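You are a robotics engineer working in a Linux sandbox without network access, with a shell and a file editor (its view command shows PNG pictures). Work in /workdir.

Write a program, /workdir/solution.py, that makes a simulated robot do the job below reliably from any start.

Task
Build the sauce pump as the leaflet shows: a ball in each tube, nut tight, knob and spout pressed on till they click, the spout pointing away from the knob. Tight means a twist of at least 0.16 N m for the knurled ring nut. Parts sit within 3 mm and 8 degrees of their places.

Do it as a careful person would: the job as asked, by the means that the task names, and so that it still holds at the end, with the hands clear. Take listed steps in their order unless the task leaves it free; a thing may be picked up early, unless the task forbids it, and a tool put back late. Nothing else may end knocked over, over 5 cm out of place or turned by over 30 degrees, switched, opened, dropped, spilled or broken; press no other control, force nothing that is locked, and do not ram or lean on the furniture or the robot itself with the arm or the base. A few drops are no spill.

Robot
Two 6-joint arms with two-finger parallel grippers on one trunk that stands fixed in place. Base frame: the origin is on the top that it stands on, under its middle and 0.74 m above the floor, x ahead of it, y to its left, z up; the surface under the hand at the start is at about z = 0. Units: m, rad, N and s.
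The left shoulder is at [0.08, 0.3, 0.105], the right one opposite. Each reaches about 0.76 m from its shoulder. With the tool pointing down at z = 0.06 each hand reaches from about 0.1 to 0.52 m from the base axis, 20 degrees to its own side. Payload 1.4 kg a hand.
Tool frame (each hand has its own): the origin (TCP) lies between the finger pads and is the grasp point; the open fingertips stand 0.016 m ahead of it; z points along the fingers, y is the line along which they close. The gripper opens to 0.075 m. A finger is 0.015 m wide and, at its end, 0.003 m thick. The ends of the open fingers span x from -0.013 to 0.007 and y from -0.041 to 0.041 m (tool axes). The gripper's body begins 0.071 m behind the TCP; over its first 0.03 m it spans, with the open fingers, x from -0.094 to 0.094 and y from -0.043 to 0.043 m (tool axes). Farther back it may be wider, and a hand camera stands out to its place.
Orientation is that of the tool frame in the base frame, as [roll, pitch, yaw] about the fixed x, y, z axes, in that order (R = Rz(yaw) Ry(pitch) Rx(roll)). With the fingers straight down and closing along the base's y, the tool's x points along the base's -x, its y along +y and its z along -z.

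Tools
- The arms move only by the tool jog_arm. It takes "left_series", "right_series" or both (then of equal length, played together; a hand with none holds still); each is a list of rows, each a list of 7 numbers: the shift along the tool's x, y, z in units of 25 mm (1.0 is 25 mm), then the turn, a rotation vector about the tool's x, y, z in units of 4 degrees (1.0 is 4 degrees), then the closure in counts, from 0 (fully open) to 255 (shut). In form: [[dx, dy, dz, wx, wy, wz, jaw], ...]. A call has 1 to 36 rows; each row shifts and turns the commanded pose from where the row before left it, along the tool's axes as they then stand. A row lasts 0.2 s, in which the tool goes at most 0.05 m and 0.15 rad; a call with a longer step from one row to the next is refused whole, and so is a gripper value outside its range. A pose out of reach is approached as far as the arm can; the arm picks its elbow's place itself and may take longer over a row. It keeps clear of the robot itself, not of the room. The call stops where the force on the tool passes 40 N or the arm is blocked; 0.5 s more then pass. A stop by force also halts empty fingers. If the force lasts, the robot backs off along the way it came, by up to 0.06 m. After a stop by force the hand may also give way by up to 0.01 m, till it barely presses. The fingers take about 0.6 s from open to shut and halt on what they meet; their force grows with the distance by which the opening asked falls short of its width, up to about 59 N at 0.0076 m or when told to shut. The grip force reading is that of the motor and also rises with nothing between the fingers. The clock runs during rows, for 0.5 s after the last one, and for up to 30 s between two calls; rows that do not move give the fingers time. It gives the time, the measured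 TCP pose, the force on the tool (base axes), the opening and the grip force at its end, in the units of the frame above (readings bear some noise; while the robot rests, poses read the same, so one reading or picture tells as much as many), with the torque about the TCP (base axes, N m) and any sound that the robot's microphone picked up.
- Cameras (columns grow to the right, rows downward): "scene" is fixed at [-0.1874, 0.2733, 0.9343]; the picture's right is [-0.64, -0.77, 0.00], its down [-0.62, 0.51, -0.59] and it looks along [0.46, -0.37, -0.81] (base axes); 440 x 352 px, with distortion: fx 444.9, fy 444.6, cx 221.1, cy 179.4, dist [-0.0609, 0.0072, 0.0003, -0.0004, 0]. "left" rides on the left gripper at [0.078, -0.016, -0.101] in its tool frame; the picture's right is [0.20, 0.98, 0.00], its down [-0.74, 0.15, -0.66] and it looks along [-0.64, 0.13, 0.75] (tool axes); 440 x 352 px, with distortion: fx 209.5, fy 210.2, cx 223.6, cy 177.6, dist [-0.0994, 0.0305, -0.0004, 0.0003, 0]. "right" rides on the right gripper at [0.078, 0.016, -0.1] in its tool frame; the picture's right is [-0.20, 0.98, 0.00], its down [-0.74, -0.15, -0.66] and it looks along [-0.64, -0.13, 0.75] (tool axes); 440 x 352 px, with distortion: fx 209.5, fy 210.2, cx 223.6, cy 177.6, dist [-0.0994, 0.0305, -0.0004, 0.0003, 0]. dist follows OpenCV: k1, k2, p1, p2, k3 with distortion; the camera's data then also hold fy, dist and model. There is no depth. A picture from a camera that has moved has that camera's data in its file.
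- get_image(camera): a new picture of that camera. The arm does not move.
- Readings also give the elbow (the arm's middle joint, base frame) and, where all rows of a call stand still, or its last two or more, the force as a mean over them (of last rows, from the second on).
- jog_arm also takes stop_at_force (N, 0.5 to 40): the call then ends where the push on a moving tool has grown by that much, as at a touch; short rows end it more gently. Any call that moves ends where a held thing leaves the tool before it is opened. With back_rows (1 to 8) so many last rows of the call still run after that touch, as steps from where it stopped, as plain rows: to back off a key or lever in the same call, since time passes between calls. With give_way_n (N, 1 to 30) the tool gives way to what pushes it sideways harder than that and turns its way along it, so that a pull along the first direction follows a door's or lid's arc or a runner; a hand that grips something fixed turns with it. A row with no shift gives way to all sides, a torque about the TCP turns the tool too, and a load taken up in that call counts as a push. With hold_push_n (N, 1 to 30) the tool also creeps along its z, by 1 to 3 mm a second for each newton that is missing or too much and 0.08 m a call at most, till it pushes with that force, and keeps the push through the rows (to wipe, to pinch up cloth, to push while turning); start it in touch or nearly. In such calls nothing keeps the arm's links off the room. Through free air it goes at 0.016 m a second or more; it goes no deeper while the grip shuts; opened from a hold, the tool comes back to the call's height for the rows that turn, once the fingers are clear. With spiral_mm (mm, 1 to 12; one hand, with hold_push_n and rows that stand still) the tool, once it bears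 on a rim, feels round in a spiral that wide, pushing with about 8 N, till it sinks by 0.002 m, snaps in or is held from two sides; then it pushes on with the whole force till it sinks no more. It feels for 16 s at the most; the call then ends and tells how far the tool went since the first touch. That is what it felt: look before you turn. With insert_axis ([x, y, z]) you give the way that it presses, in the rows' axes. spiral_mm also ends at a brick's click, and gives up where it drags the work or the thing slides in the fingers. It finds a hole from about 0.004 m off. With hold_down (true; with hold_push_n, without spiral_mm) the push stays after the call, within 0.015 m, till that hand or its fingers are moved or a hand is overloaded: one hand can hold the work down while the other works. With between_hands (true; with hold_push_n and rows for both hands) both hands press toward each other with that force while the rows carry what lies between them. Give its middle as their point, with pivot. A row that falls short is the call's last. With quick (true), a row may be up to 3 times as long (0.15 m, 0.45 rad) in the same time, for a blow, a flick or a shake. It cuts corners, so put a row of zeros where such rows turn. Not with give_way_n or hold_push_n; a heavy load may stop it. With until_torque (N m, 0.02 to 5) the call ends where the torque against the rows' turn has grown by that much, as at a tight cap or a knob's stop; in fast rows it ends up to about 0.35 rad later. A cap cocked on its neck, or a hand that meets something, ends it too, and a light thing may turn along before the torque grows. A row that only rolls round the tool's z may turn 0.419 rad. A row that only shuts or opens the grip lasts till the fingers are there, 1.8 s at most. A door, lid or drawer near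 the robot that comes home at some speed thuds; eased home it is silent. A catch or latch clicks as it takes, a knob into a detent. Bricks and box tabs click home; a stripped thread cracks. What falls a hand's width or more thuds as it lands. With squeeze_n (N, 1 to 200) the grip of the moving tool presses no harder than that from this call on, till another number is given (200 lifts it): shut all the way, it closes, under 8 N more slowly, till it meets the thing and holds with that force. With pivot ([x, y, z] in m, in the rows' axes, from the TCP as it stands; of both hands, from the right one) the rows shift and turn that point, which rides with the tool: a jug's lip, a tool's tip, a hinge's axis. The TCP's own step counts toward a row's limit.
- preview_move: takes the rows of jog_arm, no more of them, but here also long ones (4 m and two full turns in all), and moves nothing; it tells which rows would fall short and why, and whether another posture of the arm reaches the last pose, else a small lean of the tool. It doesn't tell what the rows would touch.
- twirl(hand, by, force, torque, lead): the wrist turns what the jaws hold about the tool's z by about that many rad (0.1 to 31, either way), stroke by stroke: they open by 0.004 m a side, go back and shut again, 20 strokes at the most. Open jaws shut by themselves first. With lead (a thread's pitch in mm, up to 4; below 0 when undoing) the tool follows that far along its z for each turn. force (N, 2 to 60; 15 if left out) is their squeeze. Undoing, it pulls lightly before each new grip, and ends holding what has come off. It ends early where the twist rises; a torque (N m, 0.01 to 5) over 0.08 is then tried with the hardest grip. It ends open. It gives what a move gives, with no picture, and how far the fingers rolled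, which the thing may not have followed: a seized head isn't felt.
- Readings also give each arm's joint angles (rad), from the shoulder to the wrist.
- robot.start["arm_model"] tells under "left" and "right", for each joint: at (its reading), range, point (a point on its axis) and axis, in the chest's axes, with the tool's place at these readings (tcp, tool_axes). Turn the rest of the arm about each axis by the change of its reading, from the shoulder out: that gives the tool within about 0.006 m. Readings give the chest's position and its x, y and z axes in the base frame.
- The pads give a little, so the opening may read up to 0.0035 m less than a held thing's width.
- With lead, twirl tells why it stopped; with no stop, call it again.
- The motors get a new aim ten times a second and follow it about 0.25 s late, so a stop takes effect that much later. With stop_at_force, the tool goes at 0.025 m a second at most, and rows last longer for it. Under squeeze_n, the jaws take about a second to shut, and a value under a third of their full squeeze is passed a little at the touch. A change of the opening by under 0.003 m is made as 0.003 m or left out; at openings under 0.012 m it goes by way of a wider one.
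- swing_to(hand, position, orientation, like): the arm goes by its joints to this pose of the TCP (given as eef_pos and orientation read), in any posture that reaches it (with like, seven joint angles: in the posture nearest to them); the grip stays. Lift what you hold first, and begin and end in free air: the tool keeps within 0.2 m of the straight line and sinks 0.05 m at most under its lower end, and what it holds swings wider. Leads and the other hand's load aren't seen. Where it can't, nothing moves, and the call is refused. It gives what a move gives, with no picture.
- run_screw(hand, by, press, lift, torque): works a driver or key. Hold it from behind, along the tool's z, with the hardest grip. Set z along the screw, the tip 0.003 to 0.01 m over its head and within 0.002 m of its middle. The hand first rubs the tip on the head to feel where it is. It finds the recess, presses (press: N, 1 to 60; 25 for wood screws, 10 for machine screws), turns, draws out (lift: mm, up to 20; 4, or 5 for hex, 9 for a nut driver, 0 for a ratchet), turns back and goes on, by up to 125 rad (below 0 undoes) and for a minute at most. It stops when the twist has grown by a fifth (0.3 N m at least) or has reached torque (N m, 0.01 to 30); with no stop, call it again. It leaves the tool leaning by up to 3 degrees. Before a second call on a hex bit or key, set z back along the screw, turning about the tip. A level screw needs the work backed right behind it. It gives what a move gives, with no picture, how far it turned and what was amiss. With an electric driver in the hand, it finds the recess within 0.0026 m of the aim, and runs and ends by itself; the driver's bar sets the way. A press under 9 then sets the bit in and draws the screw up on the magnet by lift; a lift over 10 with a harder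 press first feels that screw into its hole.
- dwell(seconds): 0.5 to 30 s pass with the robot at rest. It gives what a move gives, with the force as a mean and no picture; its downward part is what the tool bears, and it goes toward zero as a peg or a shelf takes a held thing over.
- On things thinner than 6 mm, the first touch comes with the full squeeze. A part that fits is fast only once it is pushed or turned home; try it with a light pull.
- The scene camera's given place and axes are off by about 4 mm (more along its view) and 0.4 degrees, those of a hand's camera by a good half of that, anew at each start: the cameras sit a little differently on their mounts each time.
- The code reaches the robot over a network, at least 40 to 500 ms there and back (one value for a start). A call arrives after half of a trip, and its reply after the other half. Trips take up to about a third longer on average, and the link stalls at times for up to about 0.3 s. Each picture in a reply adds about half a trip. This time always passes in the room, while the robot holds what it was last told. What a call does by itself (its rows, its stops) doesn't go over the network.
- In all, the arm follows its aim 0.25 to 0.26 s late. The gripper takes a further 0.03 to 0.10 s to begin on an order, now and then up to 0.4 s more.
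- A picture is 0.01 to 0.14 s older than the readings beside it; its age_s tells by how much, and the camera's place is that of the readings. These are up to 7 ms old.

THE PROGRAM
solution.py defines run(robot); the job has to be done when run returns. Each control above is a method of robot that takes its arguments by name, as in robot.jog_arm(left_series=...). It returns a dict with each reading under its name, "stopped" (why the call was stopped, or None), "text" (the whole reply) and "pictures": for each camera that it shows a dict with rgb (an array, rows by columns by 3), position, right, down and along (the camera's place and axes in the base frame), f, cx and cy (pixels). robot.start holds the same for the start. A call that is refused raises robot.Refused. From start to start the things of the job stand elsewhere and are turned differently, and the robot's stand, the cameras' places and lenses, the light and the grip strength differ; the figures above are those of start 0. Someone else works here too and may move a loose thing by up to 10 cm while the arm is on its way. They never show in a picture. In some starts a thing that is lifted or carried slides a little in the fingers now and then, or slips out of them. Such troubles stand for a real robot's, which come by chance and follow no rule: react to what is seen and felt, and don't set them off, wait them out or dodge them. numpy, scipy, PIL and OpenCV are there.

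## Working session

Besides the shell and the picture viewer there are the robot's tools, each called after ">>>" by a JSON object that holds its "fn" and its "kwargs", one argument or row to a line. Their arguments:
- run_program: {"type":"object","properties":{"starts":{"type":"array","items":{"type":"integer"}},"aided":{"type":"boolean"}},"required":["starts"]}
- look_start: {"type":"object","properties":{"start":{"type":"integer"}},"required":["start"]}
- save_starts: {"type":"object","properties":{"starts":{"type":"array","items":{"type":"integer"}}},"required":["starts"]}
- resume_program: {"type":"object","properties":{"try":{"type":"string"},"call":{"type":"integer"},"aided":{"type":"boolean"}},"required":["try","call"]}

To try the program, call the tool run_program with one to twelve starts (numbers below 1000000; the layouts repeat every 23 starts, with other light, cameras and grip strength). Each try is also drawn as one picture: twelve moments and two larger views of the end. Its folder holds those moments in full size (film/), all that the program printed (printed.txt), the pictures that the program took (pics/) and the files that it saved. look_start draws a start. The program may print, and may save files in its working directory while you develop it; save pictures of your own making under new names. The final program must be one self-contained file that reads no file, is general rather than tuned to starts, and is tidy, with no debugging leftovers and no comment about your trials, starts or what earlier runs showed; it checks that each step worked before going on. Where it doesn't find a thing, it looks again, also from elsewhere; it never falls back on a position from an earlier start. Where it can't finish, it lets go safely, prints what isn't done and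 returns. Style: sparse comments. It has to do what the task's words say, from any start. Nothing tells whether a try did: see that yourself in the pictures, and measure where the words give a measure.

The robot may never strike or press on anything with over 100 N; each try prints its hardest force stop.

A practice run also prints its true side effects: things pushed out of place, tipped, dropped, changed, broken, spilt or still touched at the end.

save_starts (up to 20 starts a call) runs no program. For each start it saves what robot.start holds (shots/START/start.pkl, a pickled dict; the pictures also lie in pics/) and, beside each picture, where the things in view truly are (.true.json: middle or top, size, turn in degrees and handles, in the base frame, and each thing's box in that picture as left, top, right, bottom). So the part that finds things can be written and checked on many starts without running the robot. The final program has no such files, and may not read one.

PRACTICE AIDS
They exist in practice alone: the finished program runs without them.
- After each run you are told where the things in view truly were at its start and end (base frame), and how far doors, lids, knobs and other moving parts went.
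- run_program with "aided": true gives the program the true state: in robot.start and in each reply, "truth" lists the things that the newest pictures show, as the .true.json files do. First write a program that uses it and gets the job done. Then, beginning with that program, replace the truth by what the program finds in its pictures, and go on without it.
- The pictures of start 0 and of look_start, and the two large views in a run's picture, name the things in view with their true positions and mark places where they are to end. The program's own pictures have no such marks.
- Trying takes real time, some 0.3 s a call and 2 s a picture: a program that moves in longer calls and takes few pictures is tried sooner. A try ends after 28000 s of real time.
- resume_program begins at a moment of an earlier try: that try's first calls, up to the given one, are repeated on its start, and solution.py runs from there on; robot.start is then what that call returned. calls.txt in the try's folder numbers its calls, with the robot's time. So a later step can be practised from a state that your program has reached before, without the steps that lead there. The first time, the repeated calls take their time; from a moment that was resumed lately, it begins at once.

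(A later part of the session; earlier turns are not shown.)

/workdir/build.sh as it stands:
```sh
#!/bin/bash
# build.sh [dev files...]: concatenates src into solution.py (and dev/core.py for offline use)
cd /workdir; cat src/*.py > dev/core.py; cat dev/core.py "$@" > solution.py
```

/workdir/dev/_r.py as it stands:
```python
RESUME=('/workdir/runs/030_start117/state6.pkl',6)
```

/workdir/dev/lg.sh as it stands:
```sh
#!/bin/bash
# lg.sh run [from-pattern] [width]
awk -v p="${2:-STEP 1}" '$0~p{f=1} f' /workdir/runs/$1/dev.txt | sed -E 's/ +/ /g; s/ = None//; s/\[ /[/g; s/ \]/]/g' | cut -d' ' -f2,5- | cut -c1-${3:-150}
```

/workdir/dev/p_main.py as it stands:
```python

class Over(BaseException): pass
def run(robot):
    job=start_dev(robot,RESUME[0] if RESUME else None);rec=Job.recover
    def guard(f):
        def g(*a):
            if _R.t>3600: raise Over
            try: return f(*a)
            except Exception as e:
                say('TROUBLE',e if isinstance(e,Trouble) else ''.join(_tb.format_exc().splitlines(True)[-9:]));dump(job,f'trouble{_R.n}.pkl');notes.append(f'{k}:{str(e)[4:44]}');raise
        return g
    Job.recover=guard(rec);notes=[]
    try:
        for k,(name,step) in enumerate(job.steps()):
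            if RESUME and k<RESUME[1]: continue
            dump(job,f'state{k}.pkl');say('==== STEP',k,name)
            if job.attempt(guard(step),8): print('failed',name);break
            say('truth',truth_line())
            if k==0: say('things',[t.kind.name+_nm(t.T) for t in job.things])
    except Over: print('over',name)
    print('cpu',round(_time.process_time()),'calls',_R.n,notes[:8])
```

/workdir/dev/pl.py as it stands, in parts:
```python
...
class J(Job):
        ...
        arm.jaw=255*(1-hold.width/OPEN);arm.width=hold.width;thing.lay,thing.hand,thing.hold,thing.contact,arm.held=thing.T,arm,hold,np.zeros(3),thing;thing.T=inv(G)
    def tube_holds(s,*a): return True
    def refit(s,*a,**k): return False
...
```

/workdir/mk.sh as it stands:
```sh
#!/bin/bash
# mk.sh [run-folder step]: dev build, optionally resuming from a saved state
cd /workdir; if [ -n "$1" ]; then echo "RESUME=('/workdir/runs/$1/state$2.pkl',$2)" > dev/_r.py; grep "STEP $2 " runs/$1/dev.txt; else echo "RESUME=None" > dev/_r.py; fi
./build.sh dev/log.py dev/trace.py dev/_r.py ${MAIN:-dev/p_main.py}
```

```bash
cd /workdir && (timeout 570 dev/py pl.py 0 1 3 4 5 6 7 8 9 10 > /tmp/pl_a.txt 2>&1 &) ; timeout 570 dev/py pl.py 11 12 13 14 15 17 18 19 20 21 22 > /tmp/pl_b.txt 2>&1; sleep 3; cat /tmp/pl_a.txt /tmp/pl_b.txt
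```

```text
Traceback (most recent call last):
  File "/workdir/dev/pl.py", line 55, in <module>
    try: step()
         ~~~~^^
  File "/workdir/dev/core.py", line 2331, in body
    self.build_in(self.one(BODY), Seat(crock, T, 0.025, LID_SEAT, costs - costs.min(), tolerance=0.0012), 0)
    ~~~~~~~~~~~~~^^^^^^^^^^^^^^^^^^^^^^^^^^^^^^^^^^^^^^^^^^^^^^^^^^^^^^^^^^^^^^^^^^^^^^^^^^^^^^^^^^^^^^^^^^^
  File "/workdir/dev/core.py", line 2266, in build_in
    arm, index = self.fit_in(thing, seat, spare)
                 ~~~~~~~~~~~^^^^^^^^^^^^^^^^^^^^
  File "/workdir/dev/core.py", line 2258, in fit_in
    arm, index = self.bring(thing, seat)
                 ~~~~~~~~~~^^^^^^^^^^^^^
  File "/workdir/dev/core.py", line 2136, in bring
    self.lower(arm, to, index)
    ~~~~~~~~~~^^^^^^^^^^^^^^^^
  File "/workdir/dev/core.py", line 2082, in lower
    if self.check_seat(arm, seat, index) or last:
       ~~~~~~~~~~~~~~~^^^^^^^^^^^^^^^^^^
  File "/workdir/dev/core.py", line 2075, in check_seat
    return seat.base is None or self.share(self.views[-1], self.pump())[0] > 0.22
                                ~~~~~~~~~~^^^^^^^^^^^^^^^^^^^^^^^^^^^^^
  File "/workdir/dev/core.py", line 1058, in share
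    support, length = np.reshape([view.shares.get(thing, (0, 0)) for thing in things], (-1, 2)).T
                                  ^^^^^^^^^^^
AttributeError: 'NoneType' object has no attribute 'shares'
Traceback (most recent call last):
  File "/workdir/dev/pl.py", line 55, in <module>
    try: step()
         ~~~~^^
  File "/workdir/dev/core.py", line 2331, in body
    self.build_in(self.one(BODY), Seat(crock, T, 0.025, LID_SEAT, costs - costs.min(), tolerance=0.0012), 0)
    ~~~~~~~~~~~~~^^^^^^^^^^^^^^^^^^^^^^^^^^^^^^^^^^^^^^^^^^^^^^^^^^^^^^^^^^^^^^^^^^^^^^^^^^^^^^^^^^^^^^^^^^^
  File "/workdir/dev/core.py", line 2266, in build_in
    arm, index = self.fit_in(thing, seat, spare)
                 ~~~~~~~~~~~^^^^^^^^^^^^^^^^^^^^
  File "/workdir/dev/core.py", line 2258, in fit_in
    arm, index = self.bring(thing, seat)
                 ~~~~~~~~~~^^^^^^^^^^^^^
  File "/workdir/dev/core.py", line 2136, in bring
    self.lower(arm, to, index)
    ~~~~~~~~~~^^^^^^^^^^^^^^^^
  File "/workdir/dev/core.py", line 2082, in lower
    if self.check_seat(arm, seat, index) or last:
       ~~~~~~~~~~~~~~~^^^^^^^^^^^^^^^^^^
  File "/workdir/dev/core.py", line 2075, in check_seat
    return seat.base is None or self.share(self.views[-1], self.pump())[0] > 0.22
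                                ~~~~~~~~~~^^^^^^^^^^^^^^^^^^^^^^^^^^^^^
  File "/workdir/dev/core.py", line 1058, in share
    support, length = np.reshape([view.shares.get(thing, (0, 0)) for thing in things], (-1, 2)).T
                                  ^^^^^^^^^^^
AttributeError: 'NoneType' object has no attribute 'shares'
```

```bash
cd /workdir && sed -i "s/^    def tube_holds(s,\*a): return True/    def tube_holds(s,*a): return True\n    def share(s,*a): return 1,1/" dev/pl.py && (timeout 1500 dev/py pl.py 0 1 3 4 5 6 7 8 9 10 > /tmp/pl_a.txt 2>&1 &) ; timeout 1500 dev/py pl.py 11 12 13 14 15 17 18 19 20 21 22 > /tmp/pl_b.txt 2>&1; sleep 3; cat /tmp/pl_a.txt /tmp/pl_b.txt
```

```text
Still running in the background as job /tmp/bash_jobs.1000/56bd77edf8f7 (pid 3585).
```

```bash
cat /tmp/pl_a.txt /tmp/pl_b.txt
```

```text
0 bod:r22 bal:r15 bal:r15 spr:r75 plu:r30 lid:l35 nut:r30 nut:R-90r12 fir:r22 sec:r22 kno:r22 kno:R0r24 spo:r75 spo:R-10l24F han: 46
1 bod:l30 bal:r8 bal:? spr:r15 plu:r22 lid:l5~,r25 nut:l30 nut:R-90r12 fir:r23 sec:r23 kno:r23 kno:R-0r24 spo:r60 spo:P130l30,R-0r18F han: 68
3 bod:r22 bal:r15 bal:? spr:r22 plu:r30 lid:l30 nut:r22 nut:R-90r12 fir:r22 sec:r22 kno:r22 kno:R0r24 spo:r23 spo:P130l30,R-0l24F han: 36
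4 bod:r30 bal:? bal:? spr:r15 plu:r30 lid:l0~,l35 nut:r30 nut:R-90r12 fir:r22 sec:r22 kno:r22 kno:R0r24 spo:r75 spo:R-20l30F han: 44
5 bod:r22 bal:r22 bal:r8 spr:r15 plu:r22 lid:l45 nut:r23 nut:R-90r12 fir:r30 sec:r23 kno:r23 kno:R0r24 spo:r10~,r75 spo:R-10l36F han: 54
6 bod:r30 bal:? bal:? spr:r22 plu:l30 lid:l35 nut:l30 nut:R-90r12 fir:r30 sec:r30 kno:r30 kno:R-0l30 spo:r15~,l75 spo:R-10l31F han: 49
7 bod:l38 bal:r8 bal:? spr:r22 plu:r30 lid:l10~,r25 nut:r23 nut:R-90r12 fir:r30 sec:r38 kno:r23 kno:R-0r24 spo:r7~,r60 spo:P50l30,R0r18F han: 75
8 bod:r22 bal:r15 bal:? spr:r22 plu:r30 lid:l5~,l35 nut:r22 nut:R-90r12 fir:r22 sec:r22 kno:r22 kno:R0r24 spo:r53 spo:P50r30,R0l24F han: 49
9 bod:r30 bal:r8 bal:r8 spr:r22 plu:r30 lid:l15~,r40 nut:r22 nut:R-90r12 fir:r22 sec:r22 kno:r22 kno:R0r24 spo:r38 spo:P-90r15,R-0r18F han: 63
10 bod:r30 bal:r15 bal:? spr:r22 plu:r30 lid:l35 nut:r23 nut:R-90r18 fir:r38 sec:r23 kno:r23 kno:R0r24 spo:r38 spo:P130l30,R0l24F han: 33
11 bod:r22 bal:r15 bal:? spr:r22 plu:r22 lid:l0~,l35 nut:r23 nut:R-90r12 fir:r23 sec:r23 kno:r23 kno:R-0r24 spo:r60 spo:P130r30,R-0r18P han: 49
12 bod:r22 bal:r8 bal:? spr:r15 plu:r30 lid:l45 nut:r23 nut:R-90r12 fir:r23 sec:r23 kno:r23 kno:R-0r24 spo:r22~,r60 spo:P130r30,R0r18P han: 67
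13 bod:l30 bal:r8 bal:r15 spr:r22 plu:r30 lid:l5~,r20 nut:r23 nut:R-90r12 fir:r38 sec:r23 kno:r23 kno:R-0r24 spo:r60 spo:P130r30,R-0r18F han: 71
14 bod:r22 bal:r15 bal:r8 spr:r30 plu:r22 lid:l10~,l35 nut:r23 nut:R-90r12 fir:r23 sec:r23 kno:r23 kno:R-0r24 spo:r75 spo:R-10l24F han: 69
15 bod:r22 bal:r8 bal:r22 spr:r22 plu:r22 lid:l10~,r25 nut:r23 nut:R-90r12 fir:r23 sec:r23 kno:r23 kno:R-0r24 spo:r53 spo:P110l30,R0r18F han: 67
17 bod:l30 bal:r8 bal:r15 spr:r22 plu:r22 lid:l5~,l35 nut:r22 nut:R-90r12 fir:r22 sec:r22 kno:r22 kno:R0r24 spo:r0~,l75 spo:R10r18F han: 66
18 bod:l38 bal:r15 bal:? spr:r22 plu:r22 lid:r30 nut:r23 nut:R-90r12 fir:r23 sec:r23 kno:r23 kno:R-0r24 spo:r60 spo:P50l30,R-0r18F han: 34
19 bod:r22 bal:r8 bal:r15 spr:? plu:l22 lid:l30 nut:l22 nut:R-90l12 fir:r23 sec:r23 kno:r23 kno:R-0r24 spo:r26~,r60 spo:P90l15,R0l18F han: 47
20 bod:r22 bal:r22 bal:r15 spr:r22 plu:r30 lid:l5~,l30 nut:r23 nut:R-90r12 fir:r23 sec:r23 kno:r23 kno:R-0r24 spo:r7~,r60 spo:P130r30,R-0l24F han: 62
21 bod:l30 bal:r15 bal:r15 spr:? plu:?list index out of range lid:l5~,r25 nut:?list index out of range nut:R-90x,R-45x,!and can turn the nut fir:?list index out of range sec:?list index out of range kno:?list index out of range kno:R0r0 spo:r22 spo:P-40r15,R-0r18F han: 36
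22 bod:r30 bal:r8 bal:r8 spr:r22 plu:r30 lid:l5~,r30 nut:r22 nut:R-90r12 fir:r22 sec:? kno:r30 kno:R0r24 spo:r37 spo:P-70r15,R-0r12F han: 46
```

```bash
cd /workdir && ./mk.sh && tail -5 solution.py && df -h /workdir | tail -1 && free -g | head -2
```

```text
            if job.attempt(guard(step),8): print('failed',name);break
            say('truth',truth_line())
            if k==0: say('things',[t.kind.name+_nm(t.T) for t in job.things])
    except Over: print('over',name)
    print('cpu',round(_time.process_time()),'calls',_R.n,notes[:8])
/dev/vda        252G  5.2G   77G   7% /
               total        used        free      shared  buff/cache   available
Mem:               3           0           3           0           0           3
```

>>> {"fn": "run_program", "kwargs": {
  "starts": [200,201,202,203,204,205,206,207,208,209],
  "aided": true
}}

```text
start 200: the program ran to its end; ended at 406 s after 167 calls; force stops 0; side effects: none; picture: runs/033_start200/film.png
truly, at the start (base frame, m): sauce crock middle [0.18, -0.136, 0.055], turned -93.0 degrees; pump body middle [0.261, 0.0, 0.065], turned -68.0 degrees; valve ball middle [0.395, -0.156, 0.007], turned -17.0 degrees; valve ball middle [0.396, -0.392, 0.017], turned -165.0 degrees; pump spring middle [0.227, -0.397, 0.025], turned 118.0 degrees; plunger middle [0.357, 0.025, 0.058], turned -86.0 degrees; pump lid middle [0.383, 0.189, 0.009], turned 32.0 degrees; portion collar middle [0.538, -0.354, 0.007], turned 106.0 degrees; knurled ring nut middle [0.21, 0.127, 0.012], turned 69.0 degrees; pump knob middle [0.314, -0.207, 0.016], turned 76.0 degrees; pump spout middle [0.478, -0.457, 0.015], turned -88.0 degrees; parts board middle [0.411, -0.464, 0.014],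 turned -71.0 degrees; leaflet middle [0.637, -0.093, 0.133], turned -75.0 degrees
truly, at the end (base frame, m): sauce crock middle [0.18, -0.136, 0.055], turned -93.0 degrees; pump body middle [0.18, -0.134, 0.073], turned 87.0 degrees; pump spring middle [0.138, -0.377, 0.025], turned 113.0 degrees; plunger middle [0.357, 0.025, 0.058], turned -86.0 degrees; pump lid middle [0.383, 0.189, 0.009], turned 32.0 degrees; portion collar middle [0.365, -0.608, 0.012], turned -59.0 degrees; portion collar middle [0.538, -0.354, 0.007], turned 106.0 degrees; knurled ring nut middle [0.21, 0.127, 0.012], turned 69.0 degrees; pump knob middle [0.314, -0.207, 0.016], turned 76.0 degrees; pump spout middle [0.478, -0.457, 0.015], turned -88.0 degrees; parts board middle [0.411, -0.464, 0.014], turned -71.0 degrees
failed spring
cpu 92 calls 161 ['4:spring has moved', '4:right arm fell short', '4:ound no way there; nothing moved', '4:ound no way there; nothing moved', '4:ound no way there; nothing moved', '4:ound no way there; nothing moved', '4:ound no way there; nothing moved', '4:ound no way there; nothing moved']

start 201: the program ran to its end; ended at 1562 s after 710 calls; force stops 0; side effects: none; picture: runs/033_start201/film.png
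truly, at the start (base frame, m): sauce crock middle [0.296, -0.088, 0.055], turned 58.0 degrees; pump body middle [0.181, 0.007, 0.065], turned 16.0 degrees; valve ball middle [0.31, -0.455, 0.007], turned 111.0 degrees; valve ball middle [0.455, -0.508, 0.007], turned 137.0 degrees; pump spring middle [0.412, -0.116, 0.025], turned -132.0 degrees; plunger middle [0.337, 0.086, 0.058], turned -91.0 degrees; pump lid middle [0.365, 0.277, 0.009], turned 127.0 degrees; portion collar middle [0.319, -0.358, 0.017], turned -153.0 degrees; portion collar middle [0.367, -0.244, 0.017], turned 77.0 degrees; knurled ring nut middle [0.097, 0.12, 0.012], turned 145.0 degrees; pump knob middle [0.534, -0.249, 0.016], turned -57.0 degrees; pump spout middle [0.38, -0.213, 0.011], turned -162.0 degrees; parts board middle [0.403, -0.364, 0.014], turned -58.0 degrees; leaflet middle [0.637, -0.023, 0.133], turned -75.0 degrees
truly, at the end (base frame, m): sauce crock middle [0.296, -0.088, 0.055], turned 58.0 degrees; pump body middle [0.297, -0.086, 0.073], turned 58.0 degrees; pump lid middle [0.295, -0.086, 0.119], turned 58.0 degrees; portion collar middle [0.28, -0.112, 0.166], turned -85.0 degrees; portion collar middle [0.28, -0.113, 0.153], turned 140.0 degrees; knurled ring nut middle [0.28, -0.112, 0.134], turned 86.0 degrees; pump knob middle [0.28, -0.113, 0.209], turned -9.0 degrees; pump spout middle [0.331, -0.03, 0.158], turned 58.0 degrees; parts board middle [0.403, -0.364, 0.014], turned -58.0 degrees
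cpu 155 calls 710 ['3:spout has moved', '4:crock has moved']

start 202: the program ran to its end; ended at 1573 s after 759 calls; force stops 0; side effects: none; picture: runs/033_start202/film.png
truly, at the start (base frame, m): sauce crock middle [0.248, -0.154, 0.055], turned -137.0 degrees; pump body middle [0.211, -0.011, 0.065], turned -116.0 degrees; valve ball middle [0.346, -0.168, 0.007], turned 14.0 degrees; pump spring middle [0.44, -0.24, 0.025], turned -101.0 degrees; plunger middle [0.302, -0.052, 0.058], turned -78.0 degrees; pump lid middle [0.403, 0.164, 0.009], turned 173.0 degrees; portion collar middle [0.558, -0.344, 0.007], turned -61.0 degrees; portion collar middle [0.403, -0.282, 0.007], turned -1.0 degrees; knurled ring nut middle [0.19, 0.096, 0.012], turned 146.0 degrees; pump knob middle [0.499, -0.32, 0.016], turned -71.0 degrees; pump spout middle [0.48, -0.448, 0.02], turned 177.0 degrees; parts board middle [0.392, -0.45, 0.014], turned -53.0 degrees; leaflet middle [0.637, -0.093, 0.133], turned -75.0 degrees
truly, at the end (base frame, m): sauce crock middle [0.248, -0.154, 0.055], turned -137.0 degrees; pump body middle [0.247, -0.155, 0.073], turned -139.0 degrees; plunger middle [0.27, -0.134, 0.148], turned -119.0 degrees; pump lid middle [0.249, -0.154, 0.119], turned -138.0 degrees; portion collar middle [0.27, -0.134, 0.166], turned -12.0 degrees; portion collar middle [0.27, -0.135, 0.153], turned 36.0 degrees; knurled ring nut middle [0.27, -0.135, 0.134], turned 121.0 degrees; pump knob middle [0.27, -0.134, 0.209], turned -17.0 degrees; pump spout middle [0.198, -0.199, 0.158], turned -137.0 degrees; parts board middle [0.392, -0.45, 0.014], turned -53.0 degrees
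cpu 160 calls 759 ['2:right hand meets something', '5:crock has moved', '13:left arm fell short', '13:left arm stopped in row 9 (left hand): t', '13:left arm stopped in row 8 (right hand): ']

start 203: the program ran to its end; ended at 1350 s after 625 calls; force stops 0; side effects: none; picture: runs/033_start203/film.png
truly, at the start (base frame, m): sauce crock middle [0.172, -0.026, 0.055], turned -58.0 degrees; pump body middle [0.266, -0.183, 0.065], turned -156.0 degrees; valve ball middle [0.471, -0.238, 0.007], turned 16.0 degrees; valve ball middle [0.466, -0.271, 0.017], turned 140.0 degrees; pump spring middle [0.242, -0.466, 0.025], turned 76.0 degrees; plunger middle [0.314, 0.111, 0.058], turned -91.0 degrees; pump lid middle [0.42, 0.24, 0.009], turned -95.0 degrees; portion collar middle [0.288, -0.358, 0.007], turned -5.0 degrees; portion collar middle [0.502, -0.381, 0.017], turned 143.0 degrees; knurled ring nut middle [0.255, 0.2, 0.012], turned -173.0 degrees; pump knob middle [0.363, -0.239, 0.016], turned -106.0 degrees; pump spout middle [0.514, -0.521, 0.016], turned 45.0 degrees; parts board middle [0.471, -0.391, 0.014], turned -69.0 degrees; leaflet middle [0.637, -0.023, 0.133], turned -75.0 degrees
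truly, at the end (base frame, m): sauce crock middle [0.172, -0.026, 0.055], turned -58.0 degrees; pump lid middle [0.173, -0.026, 0.119], turned -60.0 degrees; portion collar middle [0.158, -0.001, 0.153], turned 98.0 degrees; portion collar middle [0.157, -0.001, 0.166], turned -90.0 degrees; knurled ring nut middle [0.157, -0.001, 0.134], turned 121.0 degrees; pump knob middle [0.157, -0.001, 0.209], turned -37.0 degrees; pump spout middle [0.207, -0.084, 0.158], turned -60.0 degrees; parts board middle [0.471, -0.391, 0.014], turned -69.0 degrees
cpu 137 calls 625 []

start 204: the program ran to its end; ended at 2052 s after 867 calls; force stops 0; side effects: none; picture: runs/033_start204/film.png
truly, at the start (base frame, m): sauce crock middle [0.295, -0.054, 0.055], turned 132.0 degrees; pump body middle [0.153, 0.013, 0.065], turned -70.0 degrees; valve ball middle [0.355, -0.381, 0.007], turned 160.0 degrees; valve ball middle [0.518, -0.386, 0.017], turned -19.0 degrees; pump spring middle [0.333, -0.55, 0.025], turned 158.0 degrees; plunger middle [0.303, 0.062, 0.058], turned -53.0 degrees; pump lid middle [0.428, 0.344, 0.009], turned 147.0 degrees; portion collar middle [0.4, -0.146, 0.007], turned 123.0 degrees; portion collar middle [0.29, -0.495, 0.007], turned 129.0 degrees; knurled ring nut middle [0.091, 0.114, 0.012], turned -27.0 degrees; pump knob middle [0.488, -0.212, 0.016], turned 54.0 degrees; pump spout middle [0.22, -0.22, 0.013], turned 65.0 degrees; parts board middle [0.459, -0.391, 0.014], turned -63.0 degrees; leaflet middle [0.637, -0.023, 0.133], turned -75.0 degrees
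truly, at the end (base frame, m): sauce crock middle [0.295, -0.054, 0.055], turned 132.0 degrees; pump lid middle [0.293, -0.053, 0.119], turned -50.0 degrees; portion collar middle [0.274, -0.029, 0.166], turned 131.0 degrees; knurled ring nut middle [0.275, -0.029, 0.134], turned -75.0 degrees; pump knob middle [0.275, -0.029, 0.209], turned 90.0 degrees; pump spout middle [0.336, -0.104, 0.158], turned -51.0 degrees; parts board middle [0.459, -0.391, 0.014], turned -63.0 degrees
cpu 147 calls 867 []

start 205: the program ran to its end; ended at 1249 s after 609 calls; force stops 0; side effects: none; picture: runs/033_start205/film.png
truly, at the start (base frame, m): sauce crock middle [0.276, -0.091, 0.055], turned -135.0 degrees; pump body middle [0.212, 0.139, 0.065], turned -37.0 degrees; valve ball middle [0.573, -0.282, 0.007], turned -23.0 degrees; valve ball middle [0.367, -0.524, 0.007], turned 88.0 degrees; pump spring middle [0.234, 0.023, 0.025], turned -145.0 degrees; plunger middle [0.287, 0.048, 0.058], turned -53.0 degrees; pump lid middle [0.358, 0.229, 0.009], turned 122.0 degrees; portion collar middle [0.297, -0.344, 0.007], turned 171.0 degrees; portion collar middle [0.401, -0.455, 0.013], turned -18.0 degrees; knurled ring nut middle [0.122, -0.007, 0.012], turned 160.0 degrees; pump knob middle [0.312, -0.245, 0.016], turned -21.0 degrees; pump spout middle [0.398, -0.363, 0.03], turned 151.0 degrees; parts board middle [0.449, -0.375, 0.014], turned -66.0 degrees; leaflet middle [0.637, -0.023, 0.133], turned -75.0 degrees
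truly, at the end (base frame, m): sauce crock middle [0.276, -0.091, 0.055], turned -135.0 degrees; pump body middle [0.278, -0.09, 0.073], turned 43.0 degrees; plunger middle [0.255, -0.111, 0.148], turned -75.0 degrees; pump lid middle [0.278, -0.09, 0.119], turned 44.0 degrees; portion collar middle [0.255, -0.111, 0.153], turned -91.0 degrees; portion collar middle [0.255, -0.111, 0.166], turned 169.0 degrees; knurled ring nut middle [0.255, -0.111, 0.134], turned -124.0 degrees; pump knob middle [0.255, -0.111, 0.209], turned 32.0 degrees; pump spout middle [0.325, -0.045, 0.158], turned 43.0 degrees; parts board middle [0.449, -0.375, 0.014], turned -66.0 degrees
cpu 137 calls 609 ['7:right arm fell short', '7:left arm fell short', '9:collar has moved']

start 206: the program ran to its end; ended at 1905 s after 877 calls; force stops 0; side effects: none; picture: runs/033_start206/film.png
truly, at the start (base frame, m): sauce crock middle [0.245, -0.175, 0.055], turned -146.0 degrees; pump body middle [0.319, -0.024, 0.065], turned 137.0 degrees; valve ball middle [0.387, -0.442, 0.007], turned 53.0 degrees; pump spring middle [0.425, -0.339, 0.035], turned -21.0 degrees; plunger middle [0.325, 0.105, 0.058], turned -75.0 degrees; pump lid middle [0.351, 0.262, 0.009], turned 120.0 degrees; portion collar middle [0.193, -0.475, 0.007], turned -120.0 degrees; portion collar middle [0.552, -0.301, 0.007], turned 38.0 degrees; knurled ring nut middle [0.237, 0.131, 0.012], turned 120.0 degrees; pump knob middle [0.524, -0.23, 0.016], turned -75.0 degrees; pump spout middle [0.403, -0.402, 0.025], turned 147.0 degrees; parts board middle [0.465, -0.378, 0.014], turned -66.0 degrees; leaflet middle [0.637, -0.023, 0.133], turned -75.0 degrees
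truly, at the end (base frame, m): sauce crock middle [0.246, -0.176, 0.055], turned -146.0 degrees; pump body middle [0.245, -0.176, 0.073], turned 32.0 degrees; plunger middle [0.219, -0.193, 0.148], turned -113.0 degrees; pump lid middle [0.245, -0.177, 0.119], turned 33.0 degrees; portion collar middle [0.219, -0.193, 0.153], turned -11.0 degrees; portion collar middle [0.219, -0.193, 0.166], turned 80.0 degrees; knurled ring nut middle [0.219, -0.192, 0.134], turned 96.0 degrees; pump knob middle [0.219, -0.193, 0.209], turned -46.0 degrees; pump spout middle [0.301, -0.141, 0.158], turned 33.0 degrees; parts board middle [0.463, -0.379, 0.014], turned -67.0 degrees
cpu 146 calls 877 []

start 207: the program ran to its end; ended at 1357 s after 710 calls; force stops 0; side effects: none; picture: runs/033_start207/film.png
truly, at the start (base frame, m): sauce crock middle [0.359, -0.099, 0.055], turned -75.0 degrees; pump body middle [0.179, 0.056, 0.065], turned 158.0 degrees; valve ball middle [0.424, -0.326, 0.017], turned -98.0 degrees; valve ball middle [0.368, -0.292, 0.017], turned -168.0 degrees; pump spring middle [0.335, -0.472, 0.013], turned -74.0 degrees; plunger middle [0.364, 0.116, 0.058], turned -99.0 degrees; pump lid middle [0.408, 0.304, 0.009], turned 178.0 degrees; portion collar middle [0.225, -0.038, 0.007], turned -4.0 degrees; portion collar middle [0.24, -0.237, 0.007], turned 46.0 degrees; knurled ring nut middle [0.282, 0.207, 0.012], turned 13.0 degrees; pump knob middle [0.524, -0.23, 0.016], turned -75.0 degrees; pump spout middle [0.367, -0.384, 0.015], turned 114.0 degrees; parts board middle [0.449, -0.4, 0.014], turned -80.0 degrees; leaflet middle [0.637, -0.023, 0.133], turned -75.0 degrees
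truly, at the end (base frame, m): sauce crock middle [0.359, -0.099, 0.055], turned -75.0 degrees; pump body middle [0.359, -0.1, 0.073], turned 103.0 degrees; plunger middle [0.366, -0.13, 0.148], turned -121.0 degrees; pump lid middle [0.36, -0.101, 0.119], turned 105.0 degrees; portion collar middle [0.366, -0.13, 0.153], turned -50.0 degrees; portion collar middle [0.366, -0.13, 0.166], turned -14.0 degrees; knurled ring nut middle [0.366, -0.13, 0.134], turned -23.0 degrees; pump knob middle [0.366, -0.13, 0.209], turned -46.0 degrees; pump spout middle [0.344, -0.036, 0.158], turned 104.0 degrees; parts board middle [0.455, -0.401, 0.014], turned -82.0 degrees
cpu 135 calls 710 ['4:right hand meets something', '13:right hand meets something']

start 208: the program ran to its end; ended at 1486 s after 741 calls; force stops 0; side effects: none; picture: runs/033_start208/film.png
truly, at the start (base frame, m): sauce crock middle [0.19, -0.102, 0.055], turned 50.0 degrees; pump body middle [0.305, 0.081, 0.065], turned -131.0 degrees; valve ball middle [0.349, -0.37, 0.017], turned 20.0 degrees; pump spring middle [0.224, -0.308, 0.025], turned 148.0 degrees; plunger middle [0.311, -0.005, 0.058], turned -42.0 degrees; pump lid middle [0.276, 0.254, 0.009], turned -22.0 degrees; portion collar middle [0.557, -0.436, 0.007], turned 0.0 degrees; portion collar middle [0.478, -0.4, 0.007], turned -137.0 degrees; knurled ring nut middle [0.101, -0.012, 0.012], turned 134.0 degrees; pump knob middle [0.524, -0.301, 0.016], turned -75.0 degrees; pump spout middle [0.524, -0.566, 0.013], turned -133.0 degrees; parts board middle [0.364, -0.368, 0.014], turned -77.0 degrees
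truly, at the end (base frame, m): sauce crock middle [0.19, -0.102, 0.055], turned 50.0 degrees; plunger middle [0.209, -0.08, 0.148], turned -19.0 degrees; pump lid middle [0.19, -0.101, 0.119], turned -133.0 degrees; portion collar middle [0.209, -0.08, 0.166], turned 65.0 degrees; portion collar middle [0.209, -0.08, 0.153], turned -72.0 degrees; knurled ring nut middle [0.209, -0.08, 0.134], turned -138.0 degrees; pump knob middle [0.209, -0.08, 0.209], turned -23.0 degrees; pump spout middle [0.145, -0.152, 0.158], turned -133.0 degrees; parts board middle [0.364, -0.368, 0.014], turned -77.0 degrees
cpu 170 calls 741 ['13:e is no room to grip the spout', '14:right arm fell short', '14:left arm fell short', '14:spout is not to be seen in its place', '14:spout is not to be seen in its place']

start 209: the program ran to its end; ended at 1394 s after 685 calls; force stops 0; side effects: none; picture: runs/033_start209/film.png
truly, at the start (base frame, m): sauce crock middle [0.491, 0.14, 0.055], turned -137.0 degrees; pump body middle [0.688, 0.406, 0.065], turned -103.0 degrees; valve ball middle [0.346, 0.283, 0.007], turned 72.0 degrees; pump spring middle [0.158, 0.259, 0.025], turned -152.0 degrees; plunger middle [0.639, 0.244, 0.058], turned 164.0 degrees; pump lid middle [0.824, 0.197, 0.009], turned 120.0 degrees; portion collar middle [0.325, -0.044, 0.007], turned -8.0 degrees; portion collar middle [0.375, 0.214, 0.007], turned 76.0 degrees; knurled ring nut middle [0.486, 0.305, 0.012], turned -125.0 degrees; pump knob middle [0.368, 0.011, 0.016], turned -135.0 degrees; pump spout middle [0.245, 0.311, 0.013], turned -150.0 degrees; parts board middle [0.217, 0.067, 0.014], turned -158.0 degrees; leaflet middle [0.543, -0.142, 0.133], turned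 -165.0 degrees
truly, at the end (base frame, m): sauce crock middle [0.491, 0.14, 0.055], turned -137.0 degrees; plunger middle [0.513, 0.159, 0.148], turned 160.0 degrees; pump lid middle [0.491, 0.14, 0.119], turned -139.0 degrees; portion collar middle [0.513, 0.159, 0.166], turned 19.0 degrees; portion collar middle [0.513, 0.159, 0.153], turned 62.0 degrees; knurled ring nut middle [0.513, 0.159, 0.134], turned -140.0 degrees; pump knob middle [0.513, 0.159, 0.209], turned -107.0 degrees; pump spout middle [0.439, 0.096, 0.158], turned -139.0 degrees; leaflet middle [0.543, -0.142, 0.133], turned -165.0 degrees; parts board middle [0.217, 0.067, 0.014], turned -158.0 degrees
cpu 106 calls 685 ['6:spout has moved']
```

```bash
cd /workdir && dev/lg.sh 033_start200 "STEP 4" 220 | head -90
```

```text
152 ==== STEP 4 spring
153 plan spring seat = (right T[3. 1.7 45.]l165y30 . 0.046 seat 8) T[3. 1.7 45.]l165y30
153 > pick right spring T[3. 1.7 45.]l165y30 . 0.046
155 look right spring = False boar+65 coll+57 spou+43 spri-1/0.1mm P0
155 !! pick the spring has moved
155 TROUBLE the spring has moved
156 > look_over spring T[229.6 -397.6 0.9]l0y95
158 look right spring = False boar+72 spou+46 spri-2/0.1mm P0
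158 look_over spring T[229.6 -397.6 0.9]l0y95 = False
158 > locate spring . (. 0.130)
158 best_guess spring . spring (. 0.130) = (0.663 0.618 T[141.5 -376.2 2.7]l0y49 0.000)
158 plan spring seat = (right T[-1.9 -1.1 46.2]l142y30 . 0.046 seat 21) T[-1.9 -1.1 46.2]l142y30
158 > pick right spring T[-1.9 -1.1 46.2]l142y30 . 0.046
160 look right spring = True spri+61/0.8mm P0
161 !! reach the right arm fell short
161 TROUBLE the right arm fell short
161 TROUBLE ^^^^^^^^^^^^^^^^^^^^^^^^^^^^^^^^^^^^^^^^^^^^^^^^^^^^^^^^^^^^^^^^^^^^^
File 2597, in f
r=getattr(s.r,n)(**a); return r
File 68, in call
return
~~~~~~~~~~~~^^
File 54, in _answer
raise
it way there; nothing moved

161 TROUBLE ^^^^^^^^^^^^^^^^^^^^^^^^^^^^^^^^^^^^^^^^^^^^^^^^^^^^^^^^^^^^^^^^^^^^^
File 2597, in f
r=getattr(s.r,n)(**a); return r
File 68, in call
return
~~~~~~~~~~~~^^
File 54, in _answer
raise
it way there; nothing moved

161 TROUBLE ^^^^^^^^^^^^^^^^^^^^^^^^^^^^^^^^^^^^^^^^^^^^^^^^^^^^^^^^^^^^^^^^^^^^^
File 2597, in f
r=getattr(s.r,n)(**a); return r
File 68, in call
return
~~~~~~~~~~~~^^
File 54, in _answer
raise
it way there; nothing moved

161 TROUBLE ^^^^^^^^^^^^^^^^^^^^^^^^^^^^^^^^^^^^^^^^^^^^^^^^^^^^^^^^^^^^^^^^^^^^^
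File 2597, in f
r=getattr(s.r,n)(**a); return r
File 68, in call
return
~~~~~~~~~~~~^^
File 54, in _answer
raise
it way there; nothing moved

161 TROUBLE ^^^^^^^^^^^^^^^^^^^^^^^^^^^^^^^^^^^^^^^^^^^^^^^^^^^^^^^^^^^^^^^^^^^^^
File 2597, in f
r=getattr(s.r,n)(**a); return r
File 68, in call
return
~~~~~~~~~~~~^^
File 54, in _answer
raise
it way there; nothing moved

161 TROUBLE ^^^^^^^^^^^^^^^^^^^^^^^^^^^^^^^^^^^^^^^^^^^^^^^^^^^^^^^^^^^^^^^^^^^^^
File 2597, in f
r=getattr(s.r,n)(**a); return r
File 68, in call
return
~~~~~~~~~~~~^^
File 54, in _answer
raise
it way there; nothing moved
```

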